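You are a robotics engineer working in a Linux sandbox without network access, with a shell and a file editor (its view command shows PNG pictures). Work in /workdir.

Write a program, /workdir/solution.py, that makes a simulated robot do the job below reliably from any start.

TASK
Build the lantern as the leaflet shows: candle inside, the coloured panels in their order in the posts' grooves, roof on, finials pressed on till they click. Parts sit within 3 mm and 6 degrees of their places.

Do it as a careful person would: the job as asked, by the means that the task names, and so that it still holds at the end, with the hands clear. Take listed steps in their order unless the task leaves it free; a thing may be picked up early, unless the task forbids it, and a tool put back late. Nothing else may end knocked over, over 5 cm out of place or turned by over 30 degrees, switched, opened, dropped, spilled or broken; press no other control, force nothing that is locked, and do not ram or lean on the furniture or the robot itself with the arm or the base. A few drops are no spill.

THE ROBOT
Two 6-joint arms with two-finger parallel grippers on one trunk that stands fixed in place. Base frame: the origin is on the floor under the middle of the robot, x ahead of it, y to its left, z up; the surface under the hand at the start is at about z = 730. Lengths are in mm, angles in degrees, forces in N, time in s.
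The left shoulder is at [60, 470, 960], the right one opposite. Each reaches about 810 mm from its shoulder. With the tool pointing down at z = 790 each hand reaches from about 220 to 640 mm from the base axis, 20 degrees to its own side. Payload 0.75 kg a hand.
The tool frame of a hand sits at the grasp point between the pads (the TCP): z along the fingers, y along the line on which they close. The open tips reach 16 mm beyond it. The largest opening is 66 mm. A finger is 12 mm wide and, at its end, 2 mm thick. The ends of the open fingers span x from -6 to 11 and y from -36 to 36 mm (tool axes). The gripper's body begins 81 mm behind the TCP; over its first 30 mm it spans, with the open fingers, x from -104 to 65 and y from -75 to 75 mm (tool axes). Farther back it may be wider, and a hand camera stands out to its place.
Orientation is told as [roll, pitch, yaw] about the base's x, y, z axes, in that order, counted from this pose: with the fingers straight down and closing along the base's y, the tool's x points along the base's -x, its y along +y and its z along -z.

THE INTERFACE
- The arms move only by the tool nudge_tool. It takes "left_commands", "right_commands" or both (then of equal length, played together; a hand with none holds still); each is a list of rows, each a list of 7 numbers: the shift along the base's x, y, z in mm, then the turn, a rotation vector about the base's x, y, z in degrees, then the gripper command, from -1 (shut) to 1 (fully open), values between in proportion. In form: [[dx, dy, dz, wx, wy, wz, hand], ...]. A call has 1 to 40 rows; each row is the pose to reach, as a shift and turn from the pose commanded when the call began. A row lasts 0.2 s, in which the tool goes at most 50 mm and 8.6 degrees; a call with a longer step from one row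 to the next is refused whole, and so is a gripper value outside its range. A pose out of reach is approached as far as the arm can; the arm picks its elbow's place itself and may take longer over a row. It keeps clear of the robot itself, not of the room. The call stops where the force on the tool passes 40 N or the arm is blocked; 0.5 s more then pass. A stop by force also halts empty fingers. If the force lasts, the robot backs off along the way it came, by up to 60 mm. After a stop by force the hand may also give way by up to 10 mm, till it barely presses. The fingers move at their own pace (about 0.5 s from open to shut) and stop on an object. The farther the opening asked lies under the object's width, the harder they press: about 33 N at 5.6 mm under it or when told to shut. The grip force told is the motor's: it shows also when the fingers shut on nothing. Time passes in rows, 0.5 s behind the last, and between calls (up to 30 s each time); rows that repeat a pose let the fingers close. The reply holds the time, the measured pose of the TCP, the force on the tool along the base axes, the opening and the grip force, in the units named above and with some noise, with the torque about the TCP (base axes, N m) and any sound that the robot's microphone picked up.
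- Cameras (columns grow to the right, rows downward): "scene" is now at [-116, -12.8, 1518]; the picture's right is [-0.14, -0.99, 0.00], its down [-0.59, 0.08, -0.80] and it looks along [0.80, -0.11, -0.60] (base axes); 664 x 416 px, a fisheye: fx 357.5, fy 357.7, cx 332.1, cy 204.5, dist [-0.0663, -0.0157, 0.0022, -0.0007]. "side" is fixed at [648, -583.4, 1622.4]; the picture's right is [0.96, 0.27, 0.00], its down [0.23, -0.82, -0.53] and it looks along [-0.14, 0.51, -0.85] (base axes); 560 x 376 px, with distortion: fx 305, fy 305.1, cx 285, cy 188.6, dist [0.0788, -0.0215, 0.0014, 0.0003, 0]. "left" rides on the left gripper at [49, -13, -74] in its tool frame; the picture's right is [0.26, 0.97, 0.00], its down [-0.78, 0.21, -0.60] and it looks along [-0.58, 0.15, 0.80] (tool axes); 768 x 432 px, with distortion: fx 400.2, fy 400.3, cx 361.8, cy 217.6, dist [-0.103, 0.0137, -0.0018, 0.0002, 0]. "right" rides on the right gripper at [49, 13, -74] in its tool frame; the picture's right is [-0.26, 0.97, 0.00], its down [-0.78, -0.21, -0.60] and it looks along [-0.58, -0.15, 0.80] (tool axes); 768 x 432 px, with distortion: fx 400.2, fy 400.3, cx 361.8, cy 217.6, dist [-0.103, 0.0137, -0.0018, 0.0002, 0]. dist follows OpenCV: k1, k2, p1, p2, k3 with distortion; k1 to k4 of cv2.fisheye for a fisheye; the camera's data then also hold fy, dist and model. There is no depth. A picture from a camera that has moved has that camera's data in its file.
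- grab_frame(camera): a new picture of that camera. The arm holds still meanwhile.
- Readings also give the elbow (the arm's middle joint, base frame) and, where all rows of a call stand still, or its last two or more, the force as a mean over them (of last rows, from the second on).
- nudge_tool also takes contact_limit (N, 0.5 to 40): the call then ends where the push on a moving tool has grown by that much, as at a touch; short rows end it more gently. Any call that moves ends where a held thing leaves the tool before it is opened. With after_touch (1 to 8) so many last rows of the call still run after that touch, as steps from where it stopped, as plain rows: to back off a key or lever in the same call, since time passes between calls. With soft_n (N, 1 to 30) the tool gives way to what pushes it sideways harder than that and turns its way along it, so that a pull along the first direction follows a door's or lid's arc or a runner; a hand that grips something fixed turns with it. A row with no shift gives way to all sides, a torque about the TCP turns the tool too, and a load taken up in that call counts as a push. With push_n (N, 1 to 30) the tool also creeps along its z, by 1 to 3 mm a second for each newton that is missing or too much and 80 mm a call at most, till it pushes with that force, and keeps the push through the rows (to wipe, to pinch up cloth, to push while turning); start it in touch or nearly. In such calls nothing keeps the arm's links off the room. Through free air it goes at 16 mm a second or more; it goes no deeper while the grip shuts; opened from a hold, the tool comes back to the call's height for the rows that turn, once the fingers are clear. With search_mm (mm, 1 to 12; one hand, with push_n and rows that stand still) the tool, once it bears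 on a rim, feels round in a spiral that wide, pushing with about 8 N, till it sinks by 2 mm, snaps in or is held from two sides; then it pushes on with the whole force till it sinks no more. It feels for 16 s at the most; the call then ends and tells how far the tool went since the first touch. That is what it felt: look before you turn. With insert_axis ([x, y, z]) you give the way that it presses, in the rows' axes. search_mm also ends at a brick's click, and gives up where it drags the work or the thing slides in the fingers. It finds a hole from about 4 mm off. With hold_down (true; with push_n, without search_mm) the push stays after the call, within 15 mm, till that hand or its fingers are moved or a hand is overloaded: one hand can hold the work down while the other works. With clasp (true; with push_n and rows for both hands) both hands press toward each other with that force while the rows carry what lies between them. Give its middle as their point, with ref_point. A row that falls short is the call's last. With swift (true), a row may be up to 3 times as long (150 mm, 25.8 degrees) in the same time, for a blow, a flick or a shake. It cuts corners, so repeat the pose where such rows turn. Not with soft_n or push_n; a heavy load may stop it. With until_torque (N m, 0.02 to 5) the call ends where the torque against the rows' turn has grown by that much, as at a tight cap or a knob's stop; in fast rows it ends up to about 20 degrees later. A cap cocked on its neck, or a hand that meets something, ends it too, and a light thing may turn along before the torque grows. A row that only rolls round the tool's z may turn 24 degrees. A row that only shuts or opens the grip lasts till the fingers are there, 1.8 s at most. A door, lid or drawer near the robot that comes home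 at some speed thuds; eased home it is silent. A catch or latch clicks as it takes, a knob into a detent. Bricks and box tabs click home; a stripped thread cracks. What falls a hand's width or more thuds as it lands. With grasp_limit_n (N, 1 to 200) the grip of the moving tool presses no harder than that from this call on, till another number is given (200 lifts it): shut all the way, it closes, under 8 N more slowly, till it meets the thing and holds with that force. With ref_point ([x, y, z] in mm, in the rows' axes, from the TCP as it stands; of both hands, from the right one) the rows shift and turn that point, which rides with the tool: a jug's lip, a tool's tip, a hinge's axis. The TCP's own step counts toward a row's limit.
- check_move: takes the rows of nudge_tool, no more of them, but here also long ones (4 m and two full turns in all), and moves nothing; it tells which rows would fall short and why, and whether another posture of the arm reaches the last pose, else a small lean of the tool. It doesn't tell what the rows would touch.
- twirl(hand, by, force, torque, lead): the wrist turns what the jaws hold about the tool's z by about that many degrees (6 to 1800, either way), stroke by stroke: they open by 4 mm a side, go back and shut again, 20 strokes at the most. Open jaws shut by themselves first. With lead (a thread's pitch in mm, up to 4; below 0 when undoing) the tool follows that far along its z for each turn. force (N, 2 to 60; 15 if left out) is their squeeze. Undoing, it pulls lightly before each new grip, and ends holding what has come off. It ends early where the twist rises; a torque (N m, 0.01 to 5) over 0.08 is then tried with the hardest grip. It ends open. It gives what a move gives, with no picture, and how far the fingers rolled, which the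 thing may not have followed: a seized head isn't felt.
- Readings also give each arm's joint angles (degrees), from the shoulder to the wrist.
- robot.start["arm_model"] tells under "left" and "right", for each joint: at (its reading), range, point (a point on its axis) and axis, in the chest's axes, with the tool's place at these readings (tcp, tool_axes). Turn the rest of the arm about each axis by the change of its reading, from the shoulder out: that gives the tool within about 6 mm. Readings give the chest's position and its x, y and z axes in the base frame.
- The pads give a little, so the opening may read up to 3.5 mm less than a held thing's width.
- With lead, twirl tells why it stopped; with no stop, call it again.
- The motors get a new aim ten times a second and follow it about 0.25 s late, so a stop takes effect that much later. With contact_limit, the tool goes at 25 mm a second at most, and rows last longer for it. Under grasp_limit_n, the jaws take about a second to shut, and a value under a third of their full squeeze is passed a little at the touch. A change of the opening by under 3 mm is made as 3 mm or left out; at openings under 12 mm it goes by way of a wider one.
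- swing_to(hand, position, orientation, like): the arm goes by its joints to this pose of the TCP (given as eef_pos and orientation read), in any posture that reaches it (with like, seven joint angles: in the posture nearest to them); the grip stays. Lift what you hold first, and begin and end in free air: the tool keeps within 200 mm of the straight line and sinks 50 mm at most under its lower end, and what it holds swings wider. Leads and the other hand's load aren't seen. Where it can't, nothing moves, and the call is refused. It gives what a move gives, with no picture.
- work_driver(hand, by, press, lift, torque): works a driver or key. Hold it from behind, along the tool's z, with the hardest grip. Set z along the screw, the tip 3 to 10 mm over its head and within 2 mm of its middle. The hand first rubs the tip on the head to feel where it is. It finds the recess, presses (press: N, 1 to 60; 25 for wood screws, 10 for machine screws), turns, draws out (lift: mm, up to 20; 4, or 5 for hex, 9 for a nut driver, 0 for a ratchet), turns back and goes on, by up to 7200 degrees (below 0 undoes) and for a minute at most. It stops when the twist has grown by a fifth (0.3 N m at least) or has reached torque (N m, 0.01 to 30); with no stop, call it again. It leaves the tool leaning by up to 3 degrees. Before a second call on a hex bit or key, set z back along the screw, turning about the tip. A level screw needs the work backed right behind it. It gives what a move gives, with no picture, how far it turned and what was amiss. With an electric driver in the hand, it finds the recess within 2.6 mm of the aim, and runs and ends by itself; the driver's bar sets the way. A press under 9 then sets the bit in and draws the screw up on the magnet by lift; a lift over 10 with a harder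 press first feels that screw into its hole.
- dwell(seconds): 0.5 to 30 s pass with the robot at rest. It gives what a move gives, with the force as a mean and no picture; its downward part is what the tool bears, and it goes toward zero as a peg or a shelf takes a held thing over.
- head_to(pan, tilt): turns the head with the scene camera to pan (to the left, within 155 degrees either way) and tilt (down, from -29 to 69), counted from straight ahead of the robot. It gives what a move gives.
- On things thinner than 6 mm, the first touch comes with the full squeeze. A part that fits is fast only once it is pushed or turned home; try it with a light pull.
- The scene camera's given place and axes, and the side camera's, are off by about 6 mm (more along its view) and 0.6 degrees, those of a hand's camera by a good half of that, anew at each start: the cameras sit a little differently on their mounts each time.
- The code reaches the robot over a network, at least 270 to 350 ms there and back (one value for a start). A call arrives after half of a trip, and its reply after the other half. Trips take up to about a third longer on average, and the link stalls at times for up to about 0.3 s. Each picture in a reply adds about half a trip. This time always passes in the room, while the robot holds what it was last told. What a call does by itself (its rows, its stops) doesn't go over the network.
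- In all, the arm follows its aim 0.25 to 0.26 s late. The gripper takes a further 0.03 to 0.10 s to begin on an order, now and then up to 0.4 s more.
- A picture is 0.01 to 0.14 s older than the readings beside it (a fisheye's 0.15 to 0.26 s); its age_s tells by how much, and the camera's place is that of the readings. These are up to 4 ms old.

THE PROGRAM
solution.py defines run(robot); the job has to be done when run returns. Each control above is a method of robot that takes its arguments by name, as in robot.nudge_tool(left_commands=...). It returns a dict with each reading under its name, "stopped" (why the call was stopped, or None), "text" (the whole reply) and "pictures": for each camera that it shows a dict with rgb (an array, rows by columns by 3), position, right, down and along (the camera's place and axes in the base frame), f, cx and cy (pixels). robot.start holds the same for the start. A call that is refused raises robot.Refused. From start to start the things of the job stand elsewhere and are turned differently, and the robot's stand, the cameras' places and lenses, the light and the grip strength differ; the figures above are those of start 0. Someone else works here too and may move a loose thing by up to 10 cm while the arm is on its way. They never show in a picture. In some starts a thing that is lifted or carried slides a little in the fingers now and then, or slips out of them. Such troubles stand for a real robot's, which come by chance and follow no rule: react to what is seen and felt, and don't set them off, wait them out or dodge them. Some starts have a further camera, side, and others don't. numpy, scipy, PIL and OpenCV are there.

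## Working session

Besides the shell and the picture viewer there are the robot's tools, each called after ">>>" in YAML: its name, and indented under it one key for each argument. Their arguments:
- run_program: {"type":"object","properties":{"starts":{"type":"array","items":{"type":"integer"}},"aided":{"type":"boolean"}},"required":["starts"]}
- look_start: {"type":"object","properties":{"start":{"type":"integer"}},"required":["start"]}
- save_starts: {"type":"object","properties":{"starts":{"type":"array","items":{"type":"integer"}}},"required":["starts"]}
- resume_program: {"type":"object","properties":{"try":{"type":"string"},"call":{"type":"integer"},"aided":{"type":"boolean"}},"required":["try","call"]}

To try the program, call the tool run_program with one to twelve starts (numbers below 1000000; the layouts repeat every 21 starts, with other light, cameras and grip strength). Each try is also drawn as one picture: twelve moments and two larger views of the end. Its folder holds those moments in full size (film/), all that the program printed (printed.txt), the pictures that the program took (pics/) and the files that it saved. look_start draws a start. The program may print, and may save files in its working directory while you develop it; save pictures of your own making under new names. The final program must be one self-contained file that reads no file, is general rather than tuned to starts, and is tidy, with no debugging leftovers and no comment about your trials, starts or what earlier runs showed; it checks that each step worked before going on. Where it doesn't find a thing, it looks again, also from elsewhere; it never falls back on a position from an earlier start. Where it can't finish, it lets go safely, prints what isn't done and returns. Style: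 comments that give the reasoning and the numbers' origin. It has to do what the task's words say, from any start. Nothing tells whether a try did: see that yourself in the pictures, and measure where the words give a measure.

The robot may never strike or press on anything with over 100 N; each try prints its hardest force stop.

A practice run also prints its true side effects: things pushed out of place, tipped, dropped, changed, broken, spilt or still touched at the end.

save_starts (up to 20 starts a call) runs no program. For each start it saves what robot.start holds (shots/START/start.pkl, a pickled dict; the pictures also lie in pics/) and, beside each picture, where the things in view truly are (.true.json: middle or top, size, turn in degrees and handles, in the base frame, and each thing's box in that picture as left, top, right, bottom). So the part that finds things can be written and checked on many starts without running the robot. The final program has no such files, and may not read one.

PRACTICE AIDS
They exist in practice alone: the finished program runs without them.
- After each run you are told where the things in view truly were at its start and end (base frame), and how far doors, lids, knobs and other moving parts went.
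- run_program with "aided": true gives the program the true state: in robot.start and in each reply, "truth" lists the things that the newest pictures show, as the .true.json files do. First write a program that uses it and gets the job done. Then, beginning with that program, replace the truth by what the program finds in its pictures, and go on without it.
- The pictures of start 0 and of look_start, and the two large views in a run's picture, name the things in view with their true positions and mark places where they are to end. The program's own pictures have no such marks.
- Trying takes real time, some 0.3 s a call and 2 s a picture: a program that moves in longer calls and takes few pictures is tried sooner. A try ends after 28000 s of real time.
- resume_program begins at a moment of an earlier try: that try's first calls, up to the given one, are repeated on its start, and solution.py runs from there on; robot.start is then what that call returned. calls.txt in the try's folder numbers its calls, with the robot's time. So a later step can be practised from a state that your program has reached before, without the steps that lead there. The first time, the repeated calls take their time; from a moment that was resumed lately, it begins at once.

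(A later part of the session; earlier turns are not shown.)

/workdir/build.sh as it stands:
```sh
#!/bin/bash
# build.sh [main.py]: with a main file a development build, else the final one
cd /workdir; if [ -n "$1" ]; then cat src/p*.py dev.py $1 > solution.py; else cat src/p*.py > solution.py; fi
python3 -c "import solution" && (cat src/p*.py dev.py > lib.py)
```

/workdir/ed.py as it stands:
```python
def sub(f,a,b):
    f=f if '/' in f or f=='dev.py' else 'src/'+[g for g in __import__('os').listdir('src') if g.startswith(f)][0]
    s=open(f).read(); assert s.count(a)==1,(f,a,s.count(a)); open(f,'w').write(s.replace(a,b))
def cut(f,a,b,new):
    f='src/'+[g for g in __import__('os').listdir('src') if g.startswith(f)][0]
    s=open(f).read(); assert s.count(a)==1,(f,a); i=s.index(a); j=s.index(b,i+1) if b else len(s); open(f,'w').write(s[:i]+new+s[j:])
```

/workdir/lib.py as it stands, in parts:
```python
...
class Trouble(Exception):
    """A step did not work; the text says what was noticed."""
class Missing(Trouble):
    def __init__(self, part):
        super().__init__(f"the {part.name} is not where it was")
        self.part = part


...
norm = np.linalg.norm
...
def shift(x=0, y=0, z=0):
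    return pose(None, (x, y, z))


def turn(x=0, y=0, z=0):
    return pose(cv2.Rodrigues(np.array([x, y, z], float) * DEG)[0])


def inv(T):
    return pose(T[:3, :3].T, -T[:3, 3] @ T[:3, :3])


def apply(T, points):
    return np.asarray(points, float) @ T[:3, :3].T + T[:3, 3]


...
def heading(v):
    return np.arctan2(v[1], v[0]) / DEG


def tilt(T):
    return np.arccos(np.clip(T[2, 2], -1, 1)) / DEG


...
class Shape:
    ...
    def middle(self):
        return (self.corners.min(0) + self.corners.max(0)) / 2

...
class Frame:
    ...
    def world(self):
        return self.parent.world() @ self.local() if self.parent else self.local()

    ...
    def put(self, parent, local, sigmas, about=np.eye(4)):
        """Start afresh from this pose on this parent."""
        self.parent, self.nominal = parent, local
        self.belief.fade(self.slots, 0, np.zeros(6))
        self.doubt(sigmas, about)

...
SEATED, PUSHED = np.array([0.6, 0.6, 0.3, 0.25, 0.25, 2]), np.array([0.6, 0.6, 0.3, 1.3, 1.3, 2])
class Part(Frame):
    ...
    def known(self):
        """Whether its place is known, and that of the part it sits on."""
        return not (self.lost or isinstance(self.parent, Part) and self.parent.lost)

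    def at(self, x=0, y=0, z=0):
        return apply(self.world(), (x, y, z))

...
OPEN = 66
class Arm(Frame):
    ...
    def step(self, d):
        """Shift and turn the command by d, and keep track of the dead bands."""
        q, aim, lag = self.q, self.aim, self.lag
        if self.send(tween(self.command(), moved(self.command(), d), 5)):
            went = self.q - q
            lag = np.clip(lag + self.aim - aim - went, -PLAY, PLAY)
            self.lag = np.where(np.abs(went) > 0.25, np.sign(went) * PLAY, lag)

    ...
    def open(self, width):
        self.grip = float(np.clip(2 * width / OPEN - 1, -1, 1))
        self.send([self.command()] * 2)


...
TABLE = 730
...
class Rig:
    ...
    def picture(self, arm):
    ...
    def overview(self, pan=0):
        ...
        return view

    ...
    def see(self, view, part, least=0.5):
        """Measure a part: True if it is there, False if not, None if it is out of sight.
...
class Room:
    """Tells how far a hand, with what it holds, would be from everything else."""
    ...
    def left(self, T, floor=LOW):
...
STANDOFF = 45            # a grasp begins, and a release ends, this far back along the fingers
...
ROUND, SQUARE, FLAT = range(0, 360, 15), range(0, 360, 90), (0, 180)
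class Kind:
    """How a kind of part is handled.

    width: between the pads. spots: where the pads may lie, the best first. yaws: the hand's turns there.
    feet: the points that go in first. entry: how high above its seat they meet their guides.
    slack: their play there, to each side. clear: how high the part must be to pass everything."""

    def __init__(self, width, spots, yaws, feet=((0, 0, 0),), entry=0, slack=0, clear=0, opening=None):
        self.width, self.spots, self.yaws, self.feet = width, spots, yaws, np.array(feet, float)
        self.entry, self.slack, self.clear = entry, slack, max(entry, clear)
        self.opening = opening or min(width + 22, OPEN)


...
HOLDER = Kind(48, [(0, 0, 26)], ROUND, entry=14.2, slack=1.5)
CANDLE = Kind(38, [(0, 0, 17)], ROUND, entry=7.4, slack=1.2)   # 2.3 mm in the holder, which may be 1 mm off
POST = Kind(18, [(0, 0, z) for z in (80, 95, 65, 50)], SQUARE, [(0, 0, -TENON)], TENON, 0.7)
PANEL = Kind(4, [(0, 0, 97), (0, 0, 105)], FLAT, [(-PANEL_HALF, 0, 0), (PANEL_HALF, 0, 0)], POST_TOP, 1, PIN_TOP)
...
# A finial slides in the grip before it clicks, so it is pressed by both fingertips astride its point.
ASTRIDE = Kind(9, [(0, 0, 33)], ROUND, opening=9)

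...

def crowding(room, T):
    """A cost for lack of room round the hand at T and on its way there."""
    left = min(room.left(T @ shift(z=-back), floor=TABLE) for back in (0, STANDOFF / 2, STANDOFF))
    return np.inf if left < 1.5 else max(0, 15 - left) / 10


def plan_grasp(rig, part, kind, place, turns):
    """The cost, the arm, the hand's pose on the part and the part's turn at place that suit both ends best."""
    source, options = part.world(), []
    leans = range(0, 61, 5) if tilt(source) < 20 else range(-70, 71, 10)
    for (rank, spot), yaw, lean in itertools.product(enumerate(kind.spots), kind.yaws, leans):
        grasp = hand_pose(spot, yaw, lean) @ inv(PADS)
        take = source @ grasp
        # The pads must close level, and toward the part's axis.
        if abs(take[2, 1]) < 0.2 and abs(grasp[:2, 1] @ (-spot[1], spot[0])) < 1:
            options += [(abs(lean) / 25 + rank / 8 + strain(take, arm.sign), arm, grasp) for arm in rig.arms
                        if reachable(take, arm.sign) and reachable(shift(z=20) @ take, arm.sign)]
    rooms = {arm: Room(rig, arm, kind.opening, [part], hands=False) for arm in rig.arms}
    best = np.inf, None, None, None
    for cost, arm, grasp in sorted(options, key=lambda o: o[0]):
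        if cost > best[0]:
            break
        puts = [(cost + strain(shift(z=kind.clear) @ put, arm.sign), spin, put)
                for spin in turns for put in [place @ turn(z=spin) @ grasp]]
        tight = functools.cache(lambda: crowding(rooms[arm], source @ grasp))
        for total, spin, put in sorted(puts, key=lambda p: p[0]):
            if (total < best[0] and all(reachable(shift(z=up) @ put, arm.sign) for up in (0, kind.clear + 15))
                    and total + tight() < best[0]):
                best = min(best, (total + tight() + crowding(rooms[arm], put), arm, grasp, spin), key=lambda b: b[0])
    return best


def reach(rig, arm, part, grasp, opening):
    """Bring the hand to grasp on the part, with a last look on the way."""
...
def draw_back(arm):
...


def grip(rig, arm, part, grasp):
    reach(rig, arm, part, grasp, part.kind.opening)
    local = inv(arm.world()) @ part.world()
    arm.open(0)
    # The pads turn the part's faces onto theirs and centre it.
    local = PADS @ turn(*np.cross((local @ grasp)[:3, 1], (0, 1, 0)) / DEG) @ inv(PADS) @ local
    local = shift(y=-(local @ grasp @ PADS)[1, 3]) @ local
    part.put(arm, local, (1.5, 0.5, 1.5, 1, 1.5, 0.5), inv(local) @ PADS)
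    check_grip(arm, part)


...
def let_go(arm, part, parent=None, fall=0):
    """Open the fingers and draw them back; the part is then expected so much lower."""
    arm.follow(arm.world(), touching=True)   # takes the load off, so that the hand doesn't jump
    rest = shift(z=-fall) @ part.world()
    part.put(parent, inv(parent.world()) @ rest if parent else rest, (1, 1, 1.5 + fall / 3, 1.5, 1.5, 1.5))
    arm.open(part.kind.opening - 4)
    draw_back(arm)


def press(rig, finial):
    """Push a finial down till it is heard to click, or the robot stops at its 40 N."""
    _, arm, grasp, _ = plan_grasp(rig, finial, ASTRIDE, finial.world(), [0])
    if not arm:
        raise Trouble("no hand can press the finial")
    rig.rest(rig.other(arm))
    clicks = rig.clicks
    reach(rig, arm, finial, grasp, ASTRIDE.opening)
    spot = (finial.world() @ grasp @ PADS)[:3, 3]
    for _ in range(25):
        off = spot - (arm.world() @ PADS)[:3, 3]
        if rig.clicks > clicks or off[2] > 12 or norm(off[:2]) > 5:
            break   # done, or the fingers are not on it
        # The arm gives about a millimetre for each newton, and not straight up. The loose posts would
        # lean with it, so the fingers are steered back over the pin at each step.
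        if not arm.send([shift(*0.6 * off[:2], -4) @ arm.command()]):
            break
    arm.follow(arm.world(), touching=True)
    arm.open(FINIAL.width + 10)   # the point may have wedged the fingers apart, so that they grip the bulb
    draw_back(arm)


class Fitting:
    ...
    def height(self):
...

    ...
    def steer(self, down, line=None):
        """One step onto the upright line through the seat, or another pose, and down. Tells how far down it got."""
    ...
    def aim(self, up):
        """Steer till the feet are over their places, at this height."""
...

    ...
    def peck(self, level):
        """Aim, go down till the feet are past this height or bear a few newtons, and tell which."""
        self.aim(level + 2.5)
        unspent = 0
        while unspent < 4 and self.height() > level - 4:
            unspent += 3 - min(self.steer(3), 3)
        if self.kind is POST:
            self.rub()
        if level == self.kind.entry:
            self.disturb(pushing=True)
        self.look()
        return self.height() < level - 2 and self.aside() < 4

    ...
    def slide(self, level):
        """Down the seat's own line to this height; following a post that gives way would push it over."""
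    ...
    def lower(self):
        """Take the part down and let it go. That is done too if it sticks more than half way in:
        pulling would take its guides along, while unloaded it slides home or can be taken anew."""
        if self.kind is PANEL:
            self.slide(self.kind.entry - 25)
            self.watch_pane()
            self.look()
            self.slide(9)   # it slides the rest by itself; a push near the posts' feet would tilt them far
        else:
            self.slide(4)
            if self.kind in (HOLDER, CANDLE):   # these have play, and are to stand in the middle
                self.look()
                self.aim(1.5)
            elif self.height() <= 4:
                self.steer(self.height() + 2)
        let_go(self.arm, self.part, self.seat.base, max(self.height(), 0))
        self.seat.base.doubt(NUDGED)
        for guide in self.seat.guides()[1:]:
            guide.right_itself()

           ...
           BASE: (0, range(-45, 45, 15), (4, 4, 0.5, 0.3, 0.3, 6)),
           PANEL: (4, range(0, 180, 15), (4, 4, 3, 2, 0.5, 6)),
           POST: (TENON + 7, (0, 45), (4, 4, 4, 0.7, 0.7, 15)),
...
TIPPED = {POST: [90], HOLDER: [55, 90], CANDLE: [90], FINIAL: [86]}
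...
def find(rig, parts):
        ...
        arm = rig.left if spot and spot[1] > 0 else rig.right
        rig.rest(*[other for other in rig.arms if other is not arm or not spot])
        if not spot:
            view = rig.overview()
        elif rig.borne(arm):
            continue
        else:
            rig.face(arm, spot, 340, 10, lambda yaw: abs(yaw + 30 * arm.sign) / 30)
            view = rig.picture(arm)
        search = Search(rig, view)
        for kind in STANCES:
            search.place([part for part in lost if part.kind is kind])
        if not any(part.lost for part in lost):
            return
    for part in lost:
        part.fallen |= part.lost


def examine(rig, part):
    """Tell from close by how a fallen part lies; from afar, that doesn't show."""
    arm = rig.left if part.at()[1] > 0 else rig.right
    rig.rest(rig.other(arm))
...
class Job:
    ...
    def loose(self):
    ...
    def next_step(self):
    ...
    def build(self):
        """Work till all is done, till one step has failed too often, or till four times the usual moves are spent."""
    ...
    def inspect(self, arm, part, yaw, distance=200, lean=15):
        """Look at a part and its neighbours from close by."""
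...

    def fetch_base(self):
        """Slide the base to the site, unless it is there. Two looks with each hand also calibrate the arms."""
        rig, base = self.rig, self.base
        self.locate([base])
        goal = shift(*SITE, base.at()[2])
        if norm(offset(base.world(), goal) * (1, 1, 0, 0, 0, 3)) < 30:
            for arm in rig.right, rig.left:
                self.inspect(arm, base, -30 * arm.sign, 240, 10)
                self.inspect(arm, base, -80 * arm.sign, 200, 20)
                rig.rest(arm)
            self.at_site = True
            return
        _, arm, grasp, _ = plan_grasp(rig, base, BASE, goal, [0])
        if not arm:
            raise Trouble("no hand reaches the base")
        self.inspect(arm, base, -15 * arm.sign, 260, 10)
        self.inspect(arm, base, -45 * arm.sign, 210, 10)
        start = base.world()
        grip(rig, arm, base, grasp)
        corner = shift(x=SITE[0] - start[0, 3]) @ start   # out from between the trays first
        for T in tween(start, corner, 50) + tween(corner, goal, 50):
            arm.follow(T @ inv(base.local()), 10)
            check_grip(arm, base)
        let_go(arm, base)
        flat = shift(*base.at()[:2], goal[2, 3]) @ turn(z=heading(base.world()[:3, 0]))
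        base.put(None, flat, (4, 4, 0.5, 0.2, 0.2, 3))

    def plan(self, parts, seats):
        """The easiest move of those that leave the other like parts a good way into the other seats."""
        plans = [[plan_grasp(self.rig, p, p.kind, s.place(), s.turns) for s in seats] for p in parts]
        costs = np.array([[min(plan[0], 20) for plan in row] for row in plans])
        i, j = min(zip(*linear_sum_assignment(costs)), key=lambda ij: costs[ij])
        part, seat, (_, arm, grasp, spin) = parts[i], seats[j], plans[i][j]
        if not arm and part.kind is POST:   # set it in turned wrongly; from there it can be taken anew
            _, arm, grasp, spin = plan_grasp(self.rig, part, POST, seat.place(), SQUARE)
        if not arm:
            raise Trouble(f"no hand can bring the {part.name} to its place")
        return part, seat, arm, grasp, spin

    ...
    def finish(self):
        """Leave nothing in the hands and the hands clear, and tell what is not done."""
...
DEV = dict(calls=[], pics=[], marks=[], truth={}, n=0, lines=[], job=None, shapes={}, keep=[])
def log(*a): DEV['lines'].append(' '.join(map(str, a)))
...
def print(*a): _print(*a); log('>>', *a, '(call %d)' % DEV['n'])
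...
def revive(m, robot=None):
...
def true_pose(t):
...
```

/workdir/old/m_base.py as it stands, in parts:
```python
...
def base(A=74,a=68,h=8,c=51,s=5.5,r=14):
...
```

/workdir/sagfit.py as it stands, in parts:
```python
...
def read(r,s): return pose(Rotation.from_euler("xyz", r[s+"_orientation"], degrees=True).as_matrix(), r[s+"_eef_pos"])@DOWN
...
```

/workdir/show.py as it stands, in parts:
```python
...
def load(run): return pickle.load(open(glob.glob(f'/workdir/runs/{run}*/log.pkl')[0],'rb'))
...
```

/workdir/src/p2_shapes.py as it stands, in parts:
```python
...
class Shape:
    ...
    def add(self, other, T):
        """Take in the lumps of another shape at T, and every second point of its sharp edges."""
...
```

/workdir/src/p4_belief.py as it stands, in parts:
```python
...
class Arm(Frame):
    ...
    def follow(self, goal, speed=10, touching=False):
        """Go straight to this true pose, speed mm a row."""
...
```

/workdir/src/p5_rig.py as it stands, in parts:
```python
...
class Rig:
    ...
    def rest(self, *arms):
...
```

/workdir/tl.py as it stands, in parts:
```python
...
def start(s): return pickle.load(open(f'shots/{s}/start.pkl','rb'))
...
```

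```bash
cd /workdir && cp lib.py lib_old.py && python3 - <<'E'
from ed import *
sub('p1','''    def __init__(self, part):
        super().__init__(f"the {part.name} is not where it was")
''','''    """A part has to be sought anew."""

    def __init__(self, part, noticed="is not where it was"):
        super().__init__(f"the {part.name} {noticed}")
''')
sub('p6','''        self.opening = opening or min(width + 22, OPEN)
''','''        self.opening = opening or min(width + 14, OPEN)   # at least; the hand strays by up to 4 mm on its way in
''')
sub('p6','max(0, 15 - left) / 10','max(0, 19 - left) / 10')
sub('p6','''    reach(rig, arm, part, grasp, part.kind.opening)
''','''    room = Room(rig, arm, part.kind.opening, [part], hands=False).left(part.world() @ grasp, TABLE)
    if room < 0:
        raise Trouble(f"the {part.name} stands too close to a neighbour")
    # The fingers open up to 8 mm wider, as long as they stay nearer to the part than to its neighbours.
    reach(rig, arm, part, grasp, min(part.kind.opening + np.clip(room - 7, 0, 8), OPEN))
''')
sub('p6','arm.open(part.kind.opening - 4)','arm.open(min(part.kind.width + 18, OPEN - 4))')
sub('p6','CANDLE = Kind(38, [(0, 0, 17)], ROUND, entry=7.4, slack=1.2)','CANDLE = Kind(38, [(0, 0, 17.5)], ROUND, entry=7.4, slack=1.2)')
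sub('p6','''        unspent = 0
        while unspent < 4 and self.height() > level - 4:
            unspent += 3 - min(self.steer(3), 3)
''','''        stride, unspent = min(3, level / 5), 0   # short enough not to hit the bottom of a shallow seat
        while unspent < 4 and self.height() > level - 4:
            unspent += stride - min(self.steer(stride), stride)
''')
sub('p6','''        else:
            self.slide(4)
            if self.kind in (HOLDER, CANDLE):   # these have play, and are to stand in the middle
''','''        elif self.kind is CANDLE:
            self.aim(3)   # it falls the rest; a fingertip that got between it and the cup would wedge there
        else:
            self.slide(4)
            if self.kind is HOLDER:   # it has play, and is to stand in the middle
''')
cut('p8','''        view = rig.picture(arm)
        if not rig.seek([view], part''','    def fetch_base','''        view = rig.picture(arm)

        def seek(p):   # a panel may tip by 8 degrees in the slot of its rack
            return rig.seek([view], p, (5, 5, 3, 4 if p.kind is PANEL else 1, 1, 4))

        seen = rig.see(view, part)
        for other in sorted(self.loose(), key=lambda p: norm(p.at() - arm.camera.world()[:3, 3])):
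            if other is not part and other.known() and not other.guessed and norm(other.at() - part.at()) < 100:
                seek(other)
        if not (seen or seek(part)):   # a neighbour may have hidden more of it than was thought
            raise Missing(part)

''')
sub('p8','''            raise Trouble(f"no hand can bring the {part.name} to its place")''','''            raise Missing(part, "is seen where no hand can take it")''')
sub('p7','PANEL: (4, range(0, 180, 15), (4, 4, 3, 2, 0.5, 6))','PANEL: (4, range(0, 180, 15), (4, 4, 3, 3, 0.5, 6))')
E
./build.sh x0.py; cat > st12.py <<'E'
import glob,pickle,sys,importlib
import lib,lib_old
def plans(m,L):
    job=L.revive(m); step=job.next_step(); seats=step.args[0]
    parts=[p for p in job.loose() if p.name==seats[0].name]
    if any(p.lost or p.fallen or (p.guessed and p.kind is L.POST) for p in parts): return None
    try: part,seat,arm,grasp,spin=job.plan(parts,seats)
    except Exception as e: return str(e)
    room=L.Room(job.rig,arm,part.kind.opening,[part],hands=False).left(part.world()@grasp,730)
    return (part.name,job.seats.index(seat),arm.side,round(L.tilt(grasp@L.DOWN)),round((grasp@L.PADS)[2,3]-.01),round(L.heading(-(part.world()@grasp)[:3,0])),spin),round(room)
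for f in sorted(glob.glob('runs/043_*/log.pkl'))[:int(sys.argv[1])]:
    R=[]
    for m in pickle.load(open(f,'rb'))['marks']:
        if m['text'].startswith('take'):
            a,b=plans(m,lib_old),plans(m,lib)
            if a: R.append('%s%d'%(b[0][0][0],b[1]))
            if a and a[0]!=b[0]: print(f[5:17],a,b)
    print(f[5:17],*R)
E
time python3 st12.py 6
```

```text
043_start163 (('candle', 1, 'left', 0, 17, -45, 0), 22) (('candle', 1, 'left', 0, 17, -45, 345), 23)
043_start163 (('finial', 13, 'left', 0, 13, -45, 345), 15) (('finial', 13, 'left', 0, 13, -15, 315), 19)
043_start163 (('finial', 14, 'left', 0, 13, -30, 330), 15) (('finial', 14, 'left', 0, 13, 0, 300), 18)
043_start163 (('finial', 12, 'left', 20, 13, -45, 345), 20) (('finial', 12, 'left', 20, 13, -45, 0), 20)
043_start163 h23 c23 p18 p44 p60 b14 g17 y50 r60 r60 f19 f20 f18 f20
043_start164 (('candle', 1, 'left', 0, 17, 30, 270), 15) (('candle', 1, 'left', 0, 17, 45, 255), 17)
043_start164 (('finial', 13, 'left', 0, 13, -30, 330), 17) (('finial', 13, 'left', 0, 13, 0, 300), 22)
043_start164 (('finial', 12, 'left', 20, 13, -45, 345), 21) (('finial', 12, 'left', 20, 13, -45, 0), 21)
043_start164 h32 h29 c17 p18 p43 p60 b12 g19 y49 r60 r59 f19 f21 f22 f21
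043_start165 (('candle', 1, 'left', 0, 17, -60, 345), 17) (('candle', 1, 'left', 0, 17, -75, 15), 22)
043_start165 (('post', 2, 'left', 30, 95, -1, 0), 15) (('post', 2, 'left', 25, 95, 0, 0), 19)
043_start165 (('finial', 13, 'left', 5, 13, -30, 0), 15) (('finial', 11, 'left', 10, 13, -45, 315), 20)
043_start165 (('finial', 11, 'left', 10, 13, -45, 345), 20) (('finial', 11, 'left', 10, 13, -45, 315), 20)
043_start165 (('finial', 12, 'left', 20, 13, -45, 345), 20) (('finial', 12, 'left', 20, 13, -45, 0), 20)
043_start165 h31 c22 p19 p44 p60 b17 g19 y48 r60 r60 f19 f20 f20 f20
043_start166 (('candle', 1, 'left', 0, 17, -135, 60), 20) (('candle', 1, 'left', 0, 17, -135, 75), 21)
043_start166 (('post', 3, 'left', 15, 80, -91, 0), 60) (('post', 3, 'left', 15, 95, -91, 0), 60)
043_start166 (('green panel', 7, 'right', 15, 105, 90, 180), 14) (('green panel', 7, 'right', 10, 105, 89, 180), 18)
043_start166 (('finial', 14, 'left', 0, 13, -45, 345), 18) (('finial', 14, 'left', 0, 13, -15, 315), 20)
043_start166 (('finial', 13, 'left', 5, 13, -30, 0), 13) (('finial', 13, 'left', 0, 13, -30, 330), 20)
043_start166 (('finial', 12, 'left', 20, 13, -45, 345), 21) (('finial', 12, 'left', 20, 13, -45, 0), 21)
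043_start166 h32 c21 p16 p43 p60 b16 g18 y50 r60 r59 f20 f19 f20 f21
043_start167 (('finial', 14, 'left', 0, 13, -45, 345), 16) (('finial', 14, 'left', 0, 13, -15, 315), 20)
043_start167 (('finial', 13, 'left', 0, 13, 0, 315), 16) (('finial', 13, 'left', 0, 13, 0, 300), 16)
043_start167 h31 c22 p18 p45 p60 b13 g20 y47 r60 r60 f20 f20 f16 f22
043_start168 (('holder', 0, 'left', 0, 26, 30, 270), 14) (('holder', 0, 'left', 10, 26, -45, 330), 18)
043_start168 (('finial', 14, 'left', 0, 13, -45, 345), 17) (('finial', 14, 'left', 0, 13, -15, 315), 20)
043_start168 (('finial', 13, 'left', 5, 13, -45, 0), 18) (('finial', 13, 'left', 5, 13, -60, 0), 22)
043_start168 (('finial', 11, 'left', 10, 13, -45, 315), 20) (('finial', 13, 'left', 5, 13, -45, 345), 19)
043_start168 (('finial', 11, 'left', 10, 13, -105, 15), 12) (('finial', 12, 'left', 20, 13, -30, 345), 20)
043_start168 (('finial', 12, 'left', 20, 13, -45, 345), 21) (('finial', 12, 'left', 20, 13, -45, 0), 21)
043_start168 h18 c18 p18 p44 p60 b14 g18 y47 r60 r59 f20 f22 f19 f20 f21
real	6m24.985s
user	6m23.129s
sys	0m0.371s
```

```bash
cd /workdir && python3 - <<'E'
from ed import *
sub('p6','''clear=0, opening=None):''','''clear=0, margins=(22, 14)):''')
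sub('p6','''        self.opening = opening or min(width + 14, OPEN)   # at least; the hand strays by up to 4 mm on its way in
''','''        self.openings = [min(width + margin, OPEN) for margin in margins]
''')
sub('p6','''clear: how high the part must be to pass everything."""''','''clear: how high the part must be to pass everything.
    margins: how much wider the fingers open, as a rule and in a tight spot; the hand strays by up to 4 mm."""''')
sub('p6','ROUND, opening=9)','ROUND, margins=[0])')
sub('p6','ASTRIDE.opening)','ASTRIDE.width)')
cut('p6','def crowding(','def plan_grasp','''def crowding(rooms, T):
    """A cost for lack of room round the hand at T and on its way there, with the widest opening that fits."""
    for rank, room in enumerate(rooms):
        left = min(room.left(T @ shift(z=-back), floor=TABLE) for back in (0, STANDOFF / 2, STANDOFF))
        if left >= 1.5:
            return 2 * rank + max(0, 15 - left) / 10
    return np.inf


''')
sub('p6','''    rooms = {arm: Room(rig, arm, kind.opening, [part], hands=False) for arm in rig.arms}
''','''    rooms = {arm: [Room(rig, arm, opening, [part], hands=False) for opening in kind.openings] for arm in rig.arms}
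''')
sub('p6','crowding(rooms[arm], put)','crowding(rooms[arm][:1], put)')
cut('p6','    room = Room(rig, arm, part.kind.opening,','    local = inv(arm.world()) @ part.world()','''    wide, narrow = part.kind.openings
    room = Room(rig, arm, narrow, [part], hands=False).left(part.world() @ grasp, TABLE)
    if room < 0:
        raise Trouble(f"the {part.name} stands too close to a neighbour")
    # In a tight spot the fingers pass midway between the part and its neighbours.
    reach(rig, arm, part, grasp, np.clip(room + (narrow + part.kind.width) / 2, narrow, wide))
''')
sub('p6','arm.open(min(part.kind.width + 18, OPEN - 4))','arm.open(part.kind.openings[0] - 4)')
E
grep -n "\.opening\b" src/p[678]*.py
cat > x6.py <<'E'
# resume 046_start208 at call 451: belief from the truth, with the red panel still believed upright
def main(robot):
    job=Job(robot); rig=job.rig; rig.overview(); robot.grab_frame(camera='scene')
    T=list(DEV['truth']); base=job.base; log([(t['name'],t['centre'],t['tilt']) for t in T])
    def take(name):
        t=[t for t in T if t['name'].endswith(name)]
        if not t: return None
        T.remove(t[0]); return t[0]
    base.put(None,true_pose(take('base')),(2,2,.3,.2,.2,1)); base.lost=False
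    for seat in job.seats[:7]:
        p=[p for p in job.loose() if p.name==seat.name][0]; p.put(base,seat.ideal,SEATED); p.lost=p.guessed=False; seat.part=p
    for p in job.loose():
        known={'red panel':(558,-283),'green panel':(602,-284),'yellow panel':(470,-282)}
        if p.name in known: p.put(None,shift(*known[p.name],736)@turn(z=-91)@turn(x=2),(1.5,1.5,1,1,.3,1))
        elif t:=take(p.name): p.put(None,true_pose(t),(2,2,1,.5,.5,2))
        else: continue
        p.lost=p.guessed=False; log(p.name,p.at(*p.shape.middle()).round())
    for p in rig.parts: p.searches=1
    nxt=Job.next_step; Job.next_step=lambda self: None if self.seats[9].part else nxt(self)
    job.build(); job.finish()
E
./build.sh x6.py; python3 -c "
from lib import *
print(apply(shift(558,-283,736)@turn(z=-91)@turn(x=2),(0,0,56)))"
```

```text
src/p6_skills.py:160:    if not max(part.kind.width - 3.7, 1) < arm.opening < part.kind.width + 4:
[ 556.05 -282.97  791.97]
```

>>> resume_program:
  try: "046_start208"
  call: 451
  aided: true

```text
start 208: the program ran to its end; ended at 822 s after 0 calls; force stops 0; side effects: none; picture: runs/047_start208/film.png
truly, at the start (base frame, mm): lantern base middle [552.0, -110.0, 741.0], turned -84.0 degrees; candle holder middle [343.0, 254.0, 745.0], turned 58.0 degrees; battery candle middle [498.0, 193.0, 754.0], turned -90.0 degrees; grooved post middle [593.0, 253.0, 812.0], turned -90.0 degrees; red panel middle [556.0, -282.0, 792.0], turned -91.0 degrees; grooved post middle [593.0, 193.0, 812.0], turned 0.0 degrees; yellow panel middle [468.0, -281.0, 792.0], turned -91.0 degrees; grooved post middle [593.0, 133.0, 812.0], turned 0.0 degrees; green panel middle [600.0, -282.0, 792.0], turned -91.0 degrees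; grooved post middle [593.0, 73.0, 812.0], turned -90.0 degrees; blue panel middle [512.0, -281.0, 792.0], turned -91.0 degrees; domed roof middle [535.0, -421.0, 766.0], turned -91.0 degrees; brass finial middle [473.0, 123.0, 751.0], turned -90.0 degrees; brass finial middle [473.0, 68.0, 751.0], turned -90.0 degrees; brass finial middle [525.0, 123.0, 751.0], turned -90.0 degrees; brass finial middle [525.0, 68.0, 751.0], turned -90.0 degrees
truly, at the end (base frame, mm): lantern base middle [323.0, -12.0, 741.0], turned -91.0 degrees; candle holder middle [323.0, -12.0, 753.0], turned 43.0 degrees; battery candle middle [322.0, -13.0, 779.0], turned -90.0 degrees; grooved post middle [273.0, 39.0, 812.0], turned -90.0 degrees; red panel middle [554.0, -282.0, 792.0], turned -90.0 degrees; grooved post middle [372.0, -63.0, 813.0], turned 90.0 degrees; yellow panel middle [465.0, -282.0, 792.0], turned -90.0 degrees; grooved post middle [272.0, -61.0, 812.0], turned -1.0 degrees; green panel middle [597.0, -282.0, 792.0], turned -90.0 degrees; grooved post middle [373.0, 37.0, 812.0], turned 177.0 degrees; blue panel middle [324.0, 39.0, 808.0], turned 179.0 degrees; domed roof middle [534.0, -422.0, 766.0], turned -90.0 degrees; brass finial middle [473.0, 123.0, 751.0], turned -90.0 degrees; brass finial middle [473.0, 68.0, 751.0], turned -90.0 degrees; brass finial middle [525.0, 123.0, 751.0], turned -90.0 degrees; brass finial middle [525.0, 68.0, 751.0], turned -90.0 degrees
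                           ~~~^^^^^^^^^^^^^^
  File "solution.py", line 727, in __init__
    told = View(rig.reply["pictures"][side]).told
                ~~~~~~~~~~~~~~~~~~~~~^^^^^^
KeyError: 'left'

cpu 0 s, 0 pictures, last: [], press None
```

```bash
cd /workdir && cat > x7.py <<'E'
# tips panels in their rack behind the program's back
_take=Job.take; DONE=set()
def take2(self,seats):
    rig=self.rig; k=int(abs(rig.robot.start['right_eef_pos'][0])*10)%4; name=seats[0].name
    victims={0:{'green panel':['red panel']},1:{'green panel':['red panel']},2:{'blue panel':['blue panel'],'green panel':['green panel']},3:{'blue panel':['yellow panel'],'green panel':['red panel']}}[k].get(name,[])
    if name not in DONE:
        DONE.add(name)
        for v in victims:
            p=[p for p in rig.parts if p.name==v][0]; spots=PANEL.spots; PANEL.spots=spots[1:]
            _,arm,grasp,_=plan_grasp(rig,p,PANEL,p.world(),[0]); PANEL.spots=spots
            rig.rest(rig.other(arm)); self.inspect(arm,p,30); reach(rig,arm,p,grasp,18); T=arm.world()
            arm.follow(shift(x=22)@T,3); arm.follow(shift(x=14)@T,3,touching=True); draw_back(arm); rig.rest(arm); rig.overview()
            log('  TIPPED',k,v,[(t['name'][:3],t['centre'],t['tilt']) for t in DEV['truth'] if 'panel' in t['name']])
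    _take(self,seats)
Job.take=take2
_nxt=Job.next_step
Job.next_step=lambda self: None if self.seats[9].part else _nxt(self)
DEV['limit']=1200
E
./build.sh x7.py
```

```text
(no output)
```

>>> run_program:
  starts: [208,209,213,214,215,216]
  aided: true

```text
start 208: the program ran to its end; ended at 1354 s after 757 calls; force stops 0; side effects: none; picture: runs/048_start208/film.png
truly, at the start (base frame, mm): lantern base middle [552.0, -110.0, 741.0], turned -84.0 degrees; candle holder middle [343.0, 254.0, 745.0], turned 58.0 degrees; battery candle middle [498.0, 193.0, 754.0], turned -90.0 degrees; grooved post middle [593.0, 253.0, 812.0], turned -90.0 degrees; red panel middle [556.0, -282.0, 792.0], turned -91.0 degrees; grooved post middle [593.0, 193.0, 812.0], turned 0.0 degrees; yellow panel middle [468.0, -281.0, 792.0], turned -91.0 degrees; grooved post middle [593.0, 133.0, 812.0], turned 0.0 degrees; green panel middle [600.0, -282.0, 792.0], turned -91.0 degrees; grooved post middle [593.0, 73.0, 812.0], turned -90.0 degrees; blue panel middle [512.0, -281.0, 792.0], turned -91.0 degrees; domed roof middle [535.0, -421.0, 766.0], turned -91.0 degrees; brass finial middle [473.0, 123.0, 751.0], turned -90.0 degrees; brass finial middle [473.0, 68.0, 751.0], turned -90.0 degrees; brass finial middle [525.0, 123.0, 751.0], turned -90.0 degrees; brass finial middle [525.0, 68.0, 751.0], turned -90.0 degrees
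truly, at the end (base frame, mm): lantern base middle [320.0, -7.0, 741.0], turned -92.0 degrees; candle holder middle [320.0, -8.0, 753.0], turned 26.0 degrees; battery candle middle [320.0, -7.0, 779.0], turned -17.0 degrees; grooved post middle [271.0, 44.0, 812.0], turned -92.0 degrees; red panel middle [269.0, -7.0, 808.0], turned -91.0 degrees; grooved post middle [369.0, -59.0, 812.0], turned 85.0 degrees; yellow panel middle [318.0, -57.0, 808.0], turned 179.0 degrees; grooved post middle [269.0, -56.0, 812.0], turned -2.0 degrees; green panel middle [371.0, -8.0, 808.0], turned -92.0 degrees; grooved post middle [372.0, 42.0, 812.0], turned 179.0 degrees; blue panel middle [322.0, 44.0, 808.0], turned 179.0 degrees; domed roof middle [535.0, -421.0, 766.0], turned -91.0 degrees; brass finial middle [471.0, 124.0, 751.0], turned -90.0 degrees; brass finial middle [471.0, 69.0, 751.0], turned -90.0 degrees; brass finial middle [523.0, 124.0, 751.0], turned -90.0 degrees; brass finial middle [523.0, 69.0, 751.0], turned -90.0 degrees
Trouble: the holder is not where it was
Not done: a roof is not in place; a finial is not in place; a finial is not in place; a finial is not in place; a finial is not in place; not all finials have clicked
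cpu 146 s, 155 pictures, last: set_in red panel, press None

start 209: the program ran to its end; ended at 1173 s after 664 calls; force stops 0; side effects: none; picture: runs/048_start209/film.png
truly, at the start (base frame, mm): lantern base middle [591.0, -98.0, 741.0], turned -177.0 degrees; candle holder middle [304.0, 189.0, 745.0], turned 35.0 degrees; battery candle middle [498.0, 193.0, 754.0], turned -90.0 degrees; grooved post middle [593.0, 253.0, 812.0], turned -90.0 degrees; red panel middle [552.0, -279.0, 792.0], turned -92.0 degrees; grooved post middle [593.0, 193.0, 812.0], turned 0.0 degrees; yellow panel middle [464.0, -276.0, 792.0], turned -92.0 degrees; grooved post middle [593.0, 133.0, 812.0], turned 0.0 degrees; green panel middle [596.0, -281.0, 792.0], turned -92.0 degrees; grooved post middle [593.0, 73.0, 812.0], turned -90.0 degrees; blue panel middle [508.0, -278.0, 792.0], turned -92.0 degrees; domed roof middle [526.0, -418.0, 766.0], turned -92.0 degrees; brass finial middle [473.0, 123.0, 751.0], turned -90.0 degrees; brass finial middle [473.0, 68.0, 751.0], turned -90.0 degrees; brass finial middle [525.0, 123.0, 751.0], turned -90.0 degrees; brass finial middle [525.0, 68.0, 751.0], turned -90.0 degrees
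truly, at the end (base frame, mm): lantern base middle [323.0, -6.0, 741.0], turned 177.0 degrees; candle holder middle [322.0, -5.0, 753.0], turned 16.0 degrees; battery candle middle [323.0, -7.0, 779.0], turned -63.0 degrees; grooved post middle [275.0, 47.0, 812.0], turned -93.0 degrees; red panel middle [272.0, -4.0, 808.0], turned -93.0 degrees; grooved post middle [370.0, -58.0, 812.0], turned 87.0 degrees; yellow panel middle [319.0, -56.0, 808.0], turned 176.0 degrees; grooved post middle [270.0, -53.0, 812.0], turned -3.0 degrees; green panel middle [372.0, -8.0, 808.0], turned -93.0 degrees; grooved post middle [375.0, 42.0, 812.0], turned 176.0 degrees; blue panel middle [325.0, 44.0, 808.0], turned 176.0 degrees; domed roof middle [526.0, -418.0, 766.0], turned -92.0 degrees; brass finial middle [472.0, 123.0, 751.0], turned -90.0 degrees; brass finial middle [472.0, 68.0, 751.0], turned -90.0 degrees; brass finial middle [524.0, 123.0, 751.0], turned -90.0 degrees; brass finial middle [524.0, 68.0, 751.0], turned -90.0 degrees
Not done: a roof is not in place; a finial is not in place; a finial is not in place; a finial is not in place; a finial is not in place; not all finials have clicked
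cpu 121 s, 131 pictures, last: set_in red panel, press None

start 213: the program ran to its end; ended at 1124 s after 607 calls; force stops 0; side effects: none; picture: runs/048_start213/film.png
truly, at the start (base frame, mm): lantern base middle [536.0, -111.0, 741.0], turned -93.0 degrees; candle holder middle [469.0, 214.0, 751.0], turned -5.0 degrees; battery candle middle [337.0, 236.0, 748.0], turned 57.0 degrees; grooved post middle [593.0, 253.0, 812.0], turned -90.0 degrees; red panel middle [558.0, -277.0, 792.0], turned -90.0 degrees; grooved post middle [593.0, 193.0, 812.0], turned 0.0 degrees; yellow panel middle [470.0, -277.0, 792.0], turned -90.0 degrees; grooved post middle [593.0, 133.0, 812.0], turned 0.0 degrees; green panel middle [602.0, -277.0, 792.0], turned -90.0 degrees; grooved post middle [593.0, 73.0, 812.0], turned -90.0 degrees; blue panel middle [514.0, -277.0, 792.0], turned -90.0 degrees; domed roof middle [538.0, -417.0, 766.0], turned -90.0 degrees; brass finial middle [473.0, 123.0, 751.0], turned -90.0 degrees; brass finial middle [473.0, 68.0, 751.0], turned -90.0 degrees; brass finial middle [525.0, 123.0, 751.0], turned -90.0 degrees; brass finial middle [525.0, 68.0, 751.0], turned -90.0 degrees
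truly, at the end (base frame, mm): lantern base middle [320.0, -19.0, 741.0], turned -92.0 degrees; candle holder middle [320.0, -19.0, 753.0], turned -21.0 degrees; battery candle middle [319.0, -19.0, 779.0], turned 26.0 degrees; grooved post middle [271.0, 33.0, 812.0], turned -93.0 degrees; red panel middle [270.0, -18.0, 808.0], turned -92.0 degrees; grooved post middle [368.0, -71.0, 812.0], turned 88.0 degrees; yellow panel middle [318.0, -69.0, 808.0], turned 178.0 degrees; grooved post middle [268.0, -67.0, 812.0], turned -1.0 degrees; green panel middle [370.0, -20.0, 808.0], turned -92.0 degrees; grooved post middle [372.0, 30.0, 812.0], turned 178.0 degrees; blue panel middle [321.0, 31.0, 808.0], turned 179.0 degrees; domed roof middle [535.0, -417.0, 766.0], turned -89.0 degrees; brass finial middle [473.0, 123.0, 751.0], turned -90.0 degrees; brass finial middle [473.0, 68.0, 751.0], turned -90.0 degrees; brass finial middle [525.0, 123.0, 751.0], turned -90.0 degrees; brass finial middle [525.0, 68.0, 751.0], turned -90.0 degrees
Not done: a roof is not in place; a finial is not in place; a finial is not in place; a finial is not in place; a finial is not in place; not all finials have clicked
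cpu 121 s, 130 pictures, last: set_in red panel, press None

start 214: the program ran to its end; ended at 1185 s after 674 calls; force stops 0; side effects: none; picture: runs/048_start214/film.png
truly, at the start (base frame, mm): lantern base middle [528.0, -97.0, 741.0], turned -90.0 degrees; candle holder middle [419.0, 180.0, 747.0], turned 72.0 degrees; battery candle middle [503.0, 262.0, 754.0], turned 146.0 degrees; grooved post middle [593.0, 253.0, 812.0], turned -90.0 degrees; red panel middle [572.0, -282.0, 792.0], turned -94.0 degrees; grooved post middle [593.0, 193.0, 812.0], turned 0.0 degrees; yellow panel middle [484.0, -276.0, 792.0], turned -94.0 degrees; grooved post middle [593.0, 133.0, 812.0], turned 0.0 degrees; green panel middle [616.0, -285.0, 792.0], turned -94.0 degrees; grooved post middle [593.0, 73.0, 812.0], turned -90.0 degrees; blue panel middle [528.0, -279.0, 792.0], turned -94.0 degrees; domed roof middle [543.0, -420.0, 766.0], turned -94.0 degrees; brass finial middle [473.0, 123.0, 751.0], turned -90.0 degrees; brass finial middle [473.0, 68.0, 751.0], turned -90.0 degrees; brass finial middle [525.0, 123.0, 751.0], turned -90.0 degrees; brass finial middle [525.0, 68.0, 751.0], turned -90.0 degrees
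truly, at the end (base frame, mm): lantern base middle [322.0, -13.0, 741.0], turned -91.0 degrees; candle holder middle [323.0, -13.0, 753.0], turned 56.0 degrees; battery candle middle [323.0, -13.0, 779.0], turned 40.0 degrees; grooved post middle [273.0, 38.0, 812.0], turned -91.0 degrees; red panel middle [272.0, -13.0, 808.0], turned -91.0 degrees; grooved post middle [371.0, -64.0, 812.0], turned 87.0 degrees; yellow panel middle [321.0, -63.0, 808.0], turned 179.0 degrees; grooved post middle [271.0, -62.0, 812.0], turned -1.0 degrees; green panel middle [373.0, -13.0, 808.0], turned -91.0 degrees; grooved post middle [374.0, 36.0, 812.0], turned 179.0 degrees; blue panel middle [323.0, 37.0, 808.0], turned 179.0 degrees; domed roof middle [543.0, -420.0, 766.0], turned -94.0 degrees; brass finial middle [471.0, 123.0, 751.0], turned -90.0 degrees; brass finial middle [472.0, 68.0, 751.0], turned -90.0 degrees; brass finial middle [523.0, 123.0, 751.0], turned -90.0 degrees; brass finial middle [524.0, 68.0, 751.0], turned -90.0 degrees
Not done: a roof is not in place; a finial is not in place; a finial is not in place; a finial is not in place; a finial is not in place; not all finials have clicked
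cpu 129 s, 145 pictures, last: set_in red panel, press None

start 215: the program ran to its end; ended at 1138 s after 634 calls; force stops 0; side effects: none; picture: runs/048_start215/film.png
truly, at the start (base frame, mm): lantern base middle [552.0, -124.0, 741.0], turned -89.0 degrees; candle holder middle [475.0, 283.0, 751.0], turned 89.0 degrees; battery candle middle [357.0, 205.0, 748.0], turned -119.0 degrees; grooved post middle [593.0, 253.0, 812.0], turned -90.0 degrees; red panel middle [568.0, -283.0, 792.0], turned -90.0 degrees; grooved post middle [593.0, 193.0, 812.0], turned 0.0 degrees; yellow panel middle [480.0, -283.0, 792.0], turned -90.0 degrees; grooved post middle [593.0, 133.0, 812.0], turned 0.0 degrees; green panel middle [612.0, -283.0, 792.0], turned -90.0 degrees; grooved post middle [593.0, 73.0, 812.0], turned -90.0 degrees; blue panel middle [524.0, -283.0, 792.0], turned -90.0 degrees; domed roof middle [548.0, -423.0, 766.0], turned -90.0 degrees; brass finial middle [473.0, 123.0, 751.0], turned -90.0 degrees; brass finial middle [473.0, 68.0, 751.0], turned -90.0 degrees; brass finial middle [525.0, 123.0, 751.0], turned -90.0 degrees; brass finial middle [525.0, 68.0, 751.0], turned -90.0 degrees
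truly, at the end (base frame, mm): lantern base middle [312.0, -6.0, 741.0], turned -89.0 degrees; candle holder middle [312.0, -6.0, 753.0], turned 75.0 degrees; battery candle middle [313.0, -5.0, 779.0], turned -148.0 degrees; grooved post middle [261.0, 44.0, 812.0], turned -89.0 degrees; red panel middle [261.0, -7.0, 808.0], turned -89.0 degrees; grooved post middle [363.0, -55.0, 812.0], turned 91.0 degrees; yellow panel middle [312.0, -56.0, 808.0], turned -179.0 degrees; grooved post middle [262.0, -56.0, 812.0], turned 1.0 degrees; green panel middle [363.0, -5.0, 808.0], turned -90.0 degrees; grooved post middle [362.0, 45.0, 812.0], turned -179.0 degrees; blue panel middle [312.0, 45.0, 808.0], turned -178.0 degrees; domed roof middle [546.0, -423.0, 766.0], turned -90.0 degrees; brass finial middle [473.0, 123.0, 751.0], turned -90.0 degrees; brass finial middle [473.0, 68.0, 751.0], turned -90.0 degrees; brass finial middle [525.0, 123.0, 751.0], turned -90.0 degrees; brass finial middle [525.0, 68.0, 751.0], turned -90.0 degrees
Not done: a roof is not in place; a finial is not in place; a finial is not in place; a finial is not in place; a finial is not in place; not all finials have clicked
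cpu 128 s, 131 pictures, last: set_in red panel, press None

start 216: the program ran to its end; ended at 1200 s after 649 calls; force stops 0; side effects: none; picture: runs/048_start216/film.png
truly, at the start (base frame, mm): lantern base middle [559.0, -82.0, 741.0], turned -86.0 degrees; candle holder middle [419.0, 198.0, 747.0], turned -56.0 degrees; battery candle middle [288.0, 233.0, 748.0], turned 146.0 degrees; grooved post middle [593.0, 253.0, 812.0], turned -90.0 degrees; red panel middle [558.0, -277.0, 792.0], turned -90.0 degrees; grooved post middle [593.0, 193.0, 812.0], turned 0.0 degrees; yellow panel middle [470.0, -277.0, 792.0], turned -90.0 degrees; grooved post middle [593.0, 133.0, 812.0], turned 0.0 degrees; green panel middle [602.0, -277.0, 792.0], turned -90.0 degrees; grooved post middle [593.0, 73.0, 812.0], turned -90.0 degrees; blue panel middle [514.0, -277.0, 792.0], turned -90.0 degrees; domed roof middle [538.0, -417.0, 766.0], turned -90.0 degrees; brass finial middle [473.0, 123.0, 751.0], turned -90.0 degrees; brass finial middle [473.0, 68.0, 751.0], turned -90.0 degrees; brass finial middle [525.0, 123.0, 751.0], turned -90.0 degrees; brass finial middle [525.0, 68.0, 751.0], turned -90.0 degrees
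truly, at the end (base frame, mm): lantern base middle [314.0, -6.0, 741.0], turned -90.0 degrees; candle holder middle [314.0, -6.0, 753.0], turned -85.0 degrees; battery candle middle [315.0, -7.0, 779.0], turned 132.0 degrees; grooved post middle [264.0, 44.0, 812.0], turned -90.0 degrees; red panel middle [264.0, -7.0, 808.0], turned -90.0 degrees; grooved post middle [364.0, -56.0, 812.0], turned 88.0 degrees; yellow panel middle [315.0, -56.0, 808.0], turned 180.0 degrees; grooved post middle [264.0, -57.0, 812.0], turned 0.0 degrees; green panel middle [364.0, -7.0, 808.0], turned -90.0 degrees; grooved post middle [364.0, 44.0, 812.0], turned -180.0 degrees; blue panel middle [315.0, 44.0, 808.0], turned -180.0 degrees; domed roof middle [538.0, -417.0, 766.0], turned -90.0 degrees; brass finial middle [473.0, 123.0, 751.0], turned -90.0 degrees; brass finial middle [473.0, 68.0, 751.0], turned -90.0 degrees; brass finial middle [525.0, 123.0, 751.0], turned -90.0 degrees; brass finial middle [525.0, 68.0, 751.0], turned -90.0 degrees
Not done: a roof is not in place; a finial is not in place; a finial is not in place; a finial is not in place; a finial is not in place; not all finials have clicked
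cpu 121 s, 133 pictures, last: set_in red panel, press None
```

```bash
cd /workdir && for r in runs/048*; do echo $r; grep -h "TIPPED" $r/dev.txt | cut -c1-230;  awk '/set_in candle/{p=1;n=0;s=""} p&&/^   peck/{s=$0; n=0} p&&/^   steer/{n++; l=$0} p&&/RESULT/{sub(/.*\] h/,"h",s); sub(/ F.*/,"",s); sub(/.*\] h/,"h",l); print "  peck", s, "| steers", n, "| last", l, "|", $0; exit}' $r/dev.txt; done
```

```text
runs/048_start208
  TIPPED 1 red panel [('red', [562.0, -282.0, 792.0], 5), ('yel', [468.0, -281.0, 792.0], 2), ('gre', [600.0, -282.0, 792.0], 2), ('blu', [322.0, 44.0, 808.0], 0)]
  peck h 4.9 a 0.1 | steers 3 | last h 2.5 a 0.3 F [ 2.6 -3.6  0.7] call 138 |   RESULT candle [ 1.5 -0.1  0.9]
runs/048_start209
  TIPPED 1 red panel [('red', [559.0, -279.0, 792.0], 5), ('yel', [465.0, -275.0, 792.0], 2), ('gre', [597.0, -281.0, 792.0], 2), ('blu', [325.0, 44.0, 808.0], 0)]
  peck h 2.7 a 0.9 | steers 2 | last h 1.0 a 0.5 F [-6.6 11.8  2.5] call 133 |   RESULT candle [ 0.5 -0.1  0.7]
runs/048_start213
  TIPPED 0 red panel [('red', [564.0, -277.0, 792.0], 5), ('yel', [469.0, -277.0, 792.0], 2), ('gre', [601.0, -277.0, 792.0], 2), ('blu', [320.0, 31.0, 808.0], 0)]
  peck h 1.5 a 1.0 | steers 4 | last h 3.2 a 0.5 F [ 3.6 -6.7  0.1] call 126 |   RESULT candle [2.  0.1 0.8]
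runs/048_start214
  TIPPED 1 red panel [('red', [579.0, -282.0, 792.0], 5), ('yel', [485.0, -275.0, 792.0], 2), ('gre', [617.0, -285.0, 792.0], 2), ('blu', [323.0, 38.0, 808.0], 0)]
  peck h 2.8 a 1.3 | steers 1 | last h 2.5 a 0.7 F [-0.8  2.5 -0.2] call 143 |   RESULT candle [ 1.5 -0.1  1. ]
runs/048_start215
  TIPPED 1 red panel [('red', [573.0, -283.0, 792.0], 5), ('yel', [479.0, -283.0, 792.0], 2), ('gre', [611.0, -283.0, 792.0], 2), ('blu', [312.0, 45.0, 808.0], 0)]
  peck h 2.7 a 1.4 | steers 1 | last h 2.4 a 0.3 F [-5.  11.7  0.4] call 130 |   RESULT candle [1.7 0.2 1. ]
runs/048_start216
  TIPPED 1 red panel [('red', [564.0, -277.0, 792.0], 5), ('yel', [470.0, -277.0, 792.0], 2), ('gre', [602.0, -277.0, 792.0], 2), ('blu', [315.0, 44.0, 808.0], 0)]
  peck h 2.2 a 0.8 | steers 2 | last h 0.7 a 0.5 F [-5.8  9.8  0.8] call 125 |   RESULT candle [ 0.4 -0.1  0.7]
```

```bash
cd /workdir && python3 - <<'E'
from ed import *
sub('p6','self.aim(3)   # it falls','self.aim(4)   # it falls')
s=open('x7.py').read().replace("*10)%4;","*10)%2+2;").replace("Job.next_step=lambda self: None if self.seats[9].part else _nxt(self)\n","").replace('1200','1800')
open('x7.py','w').write(s)
E
./build.sh x7.py
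```

```text
(no output)
```

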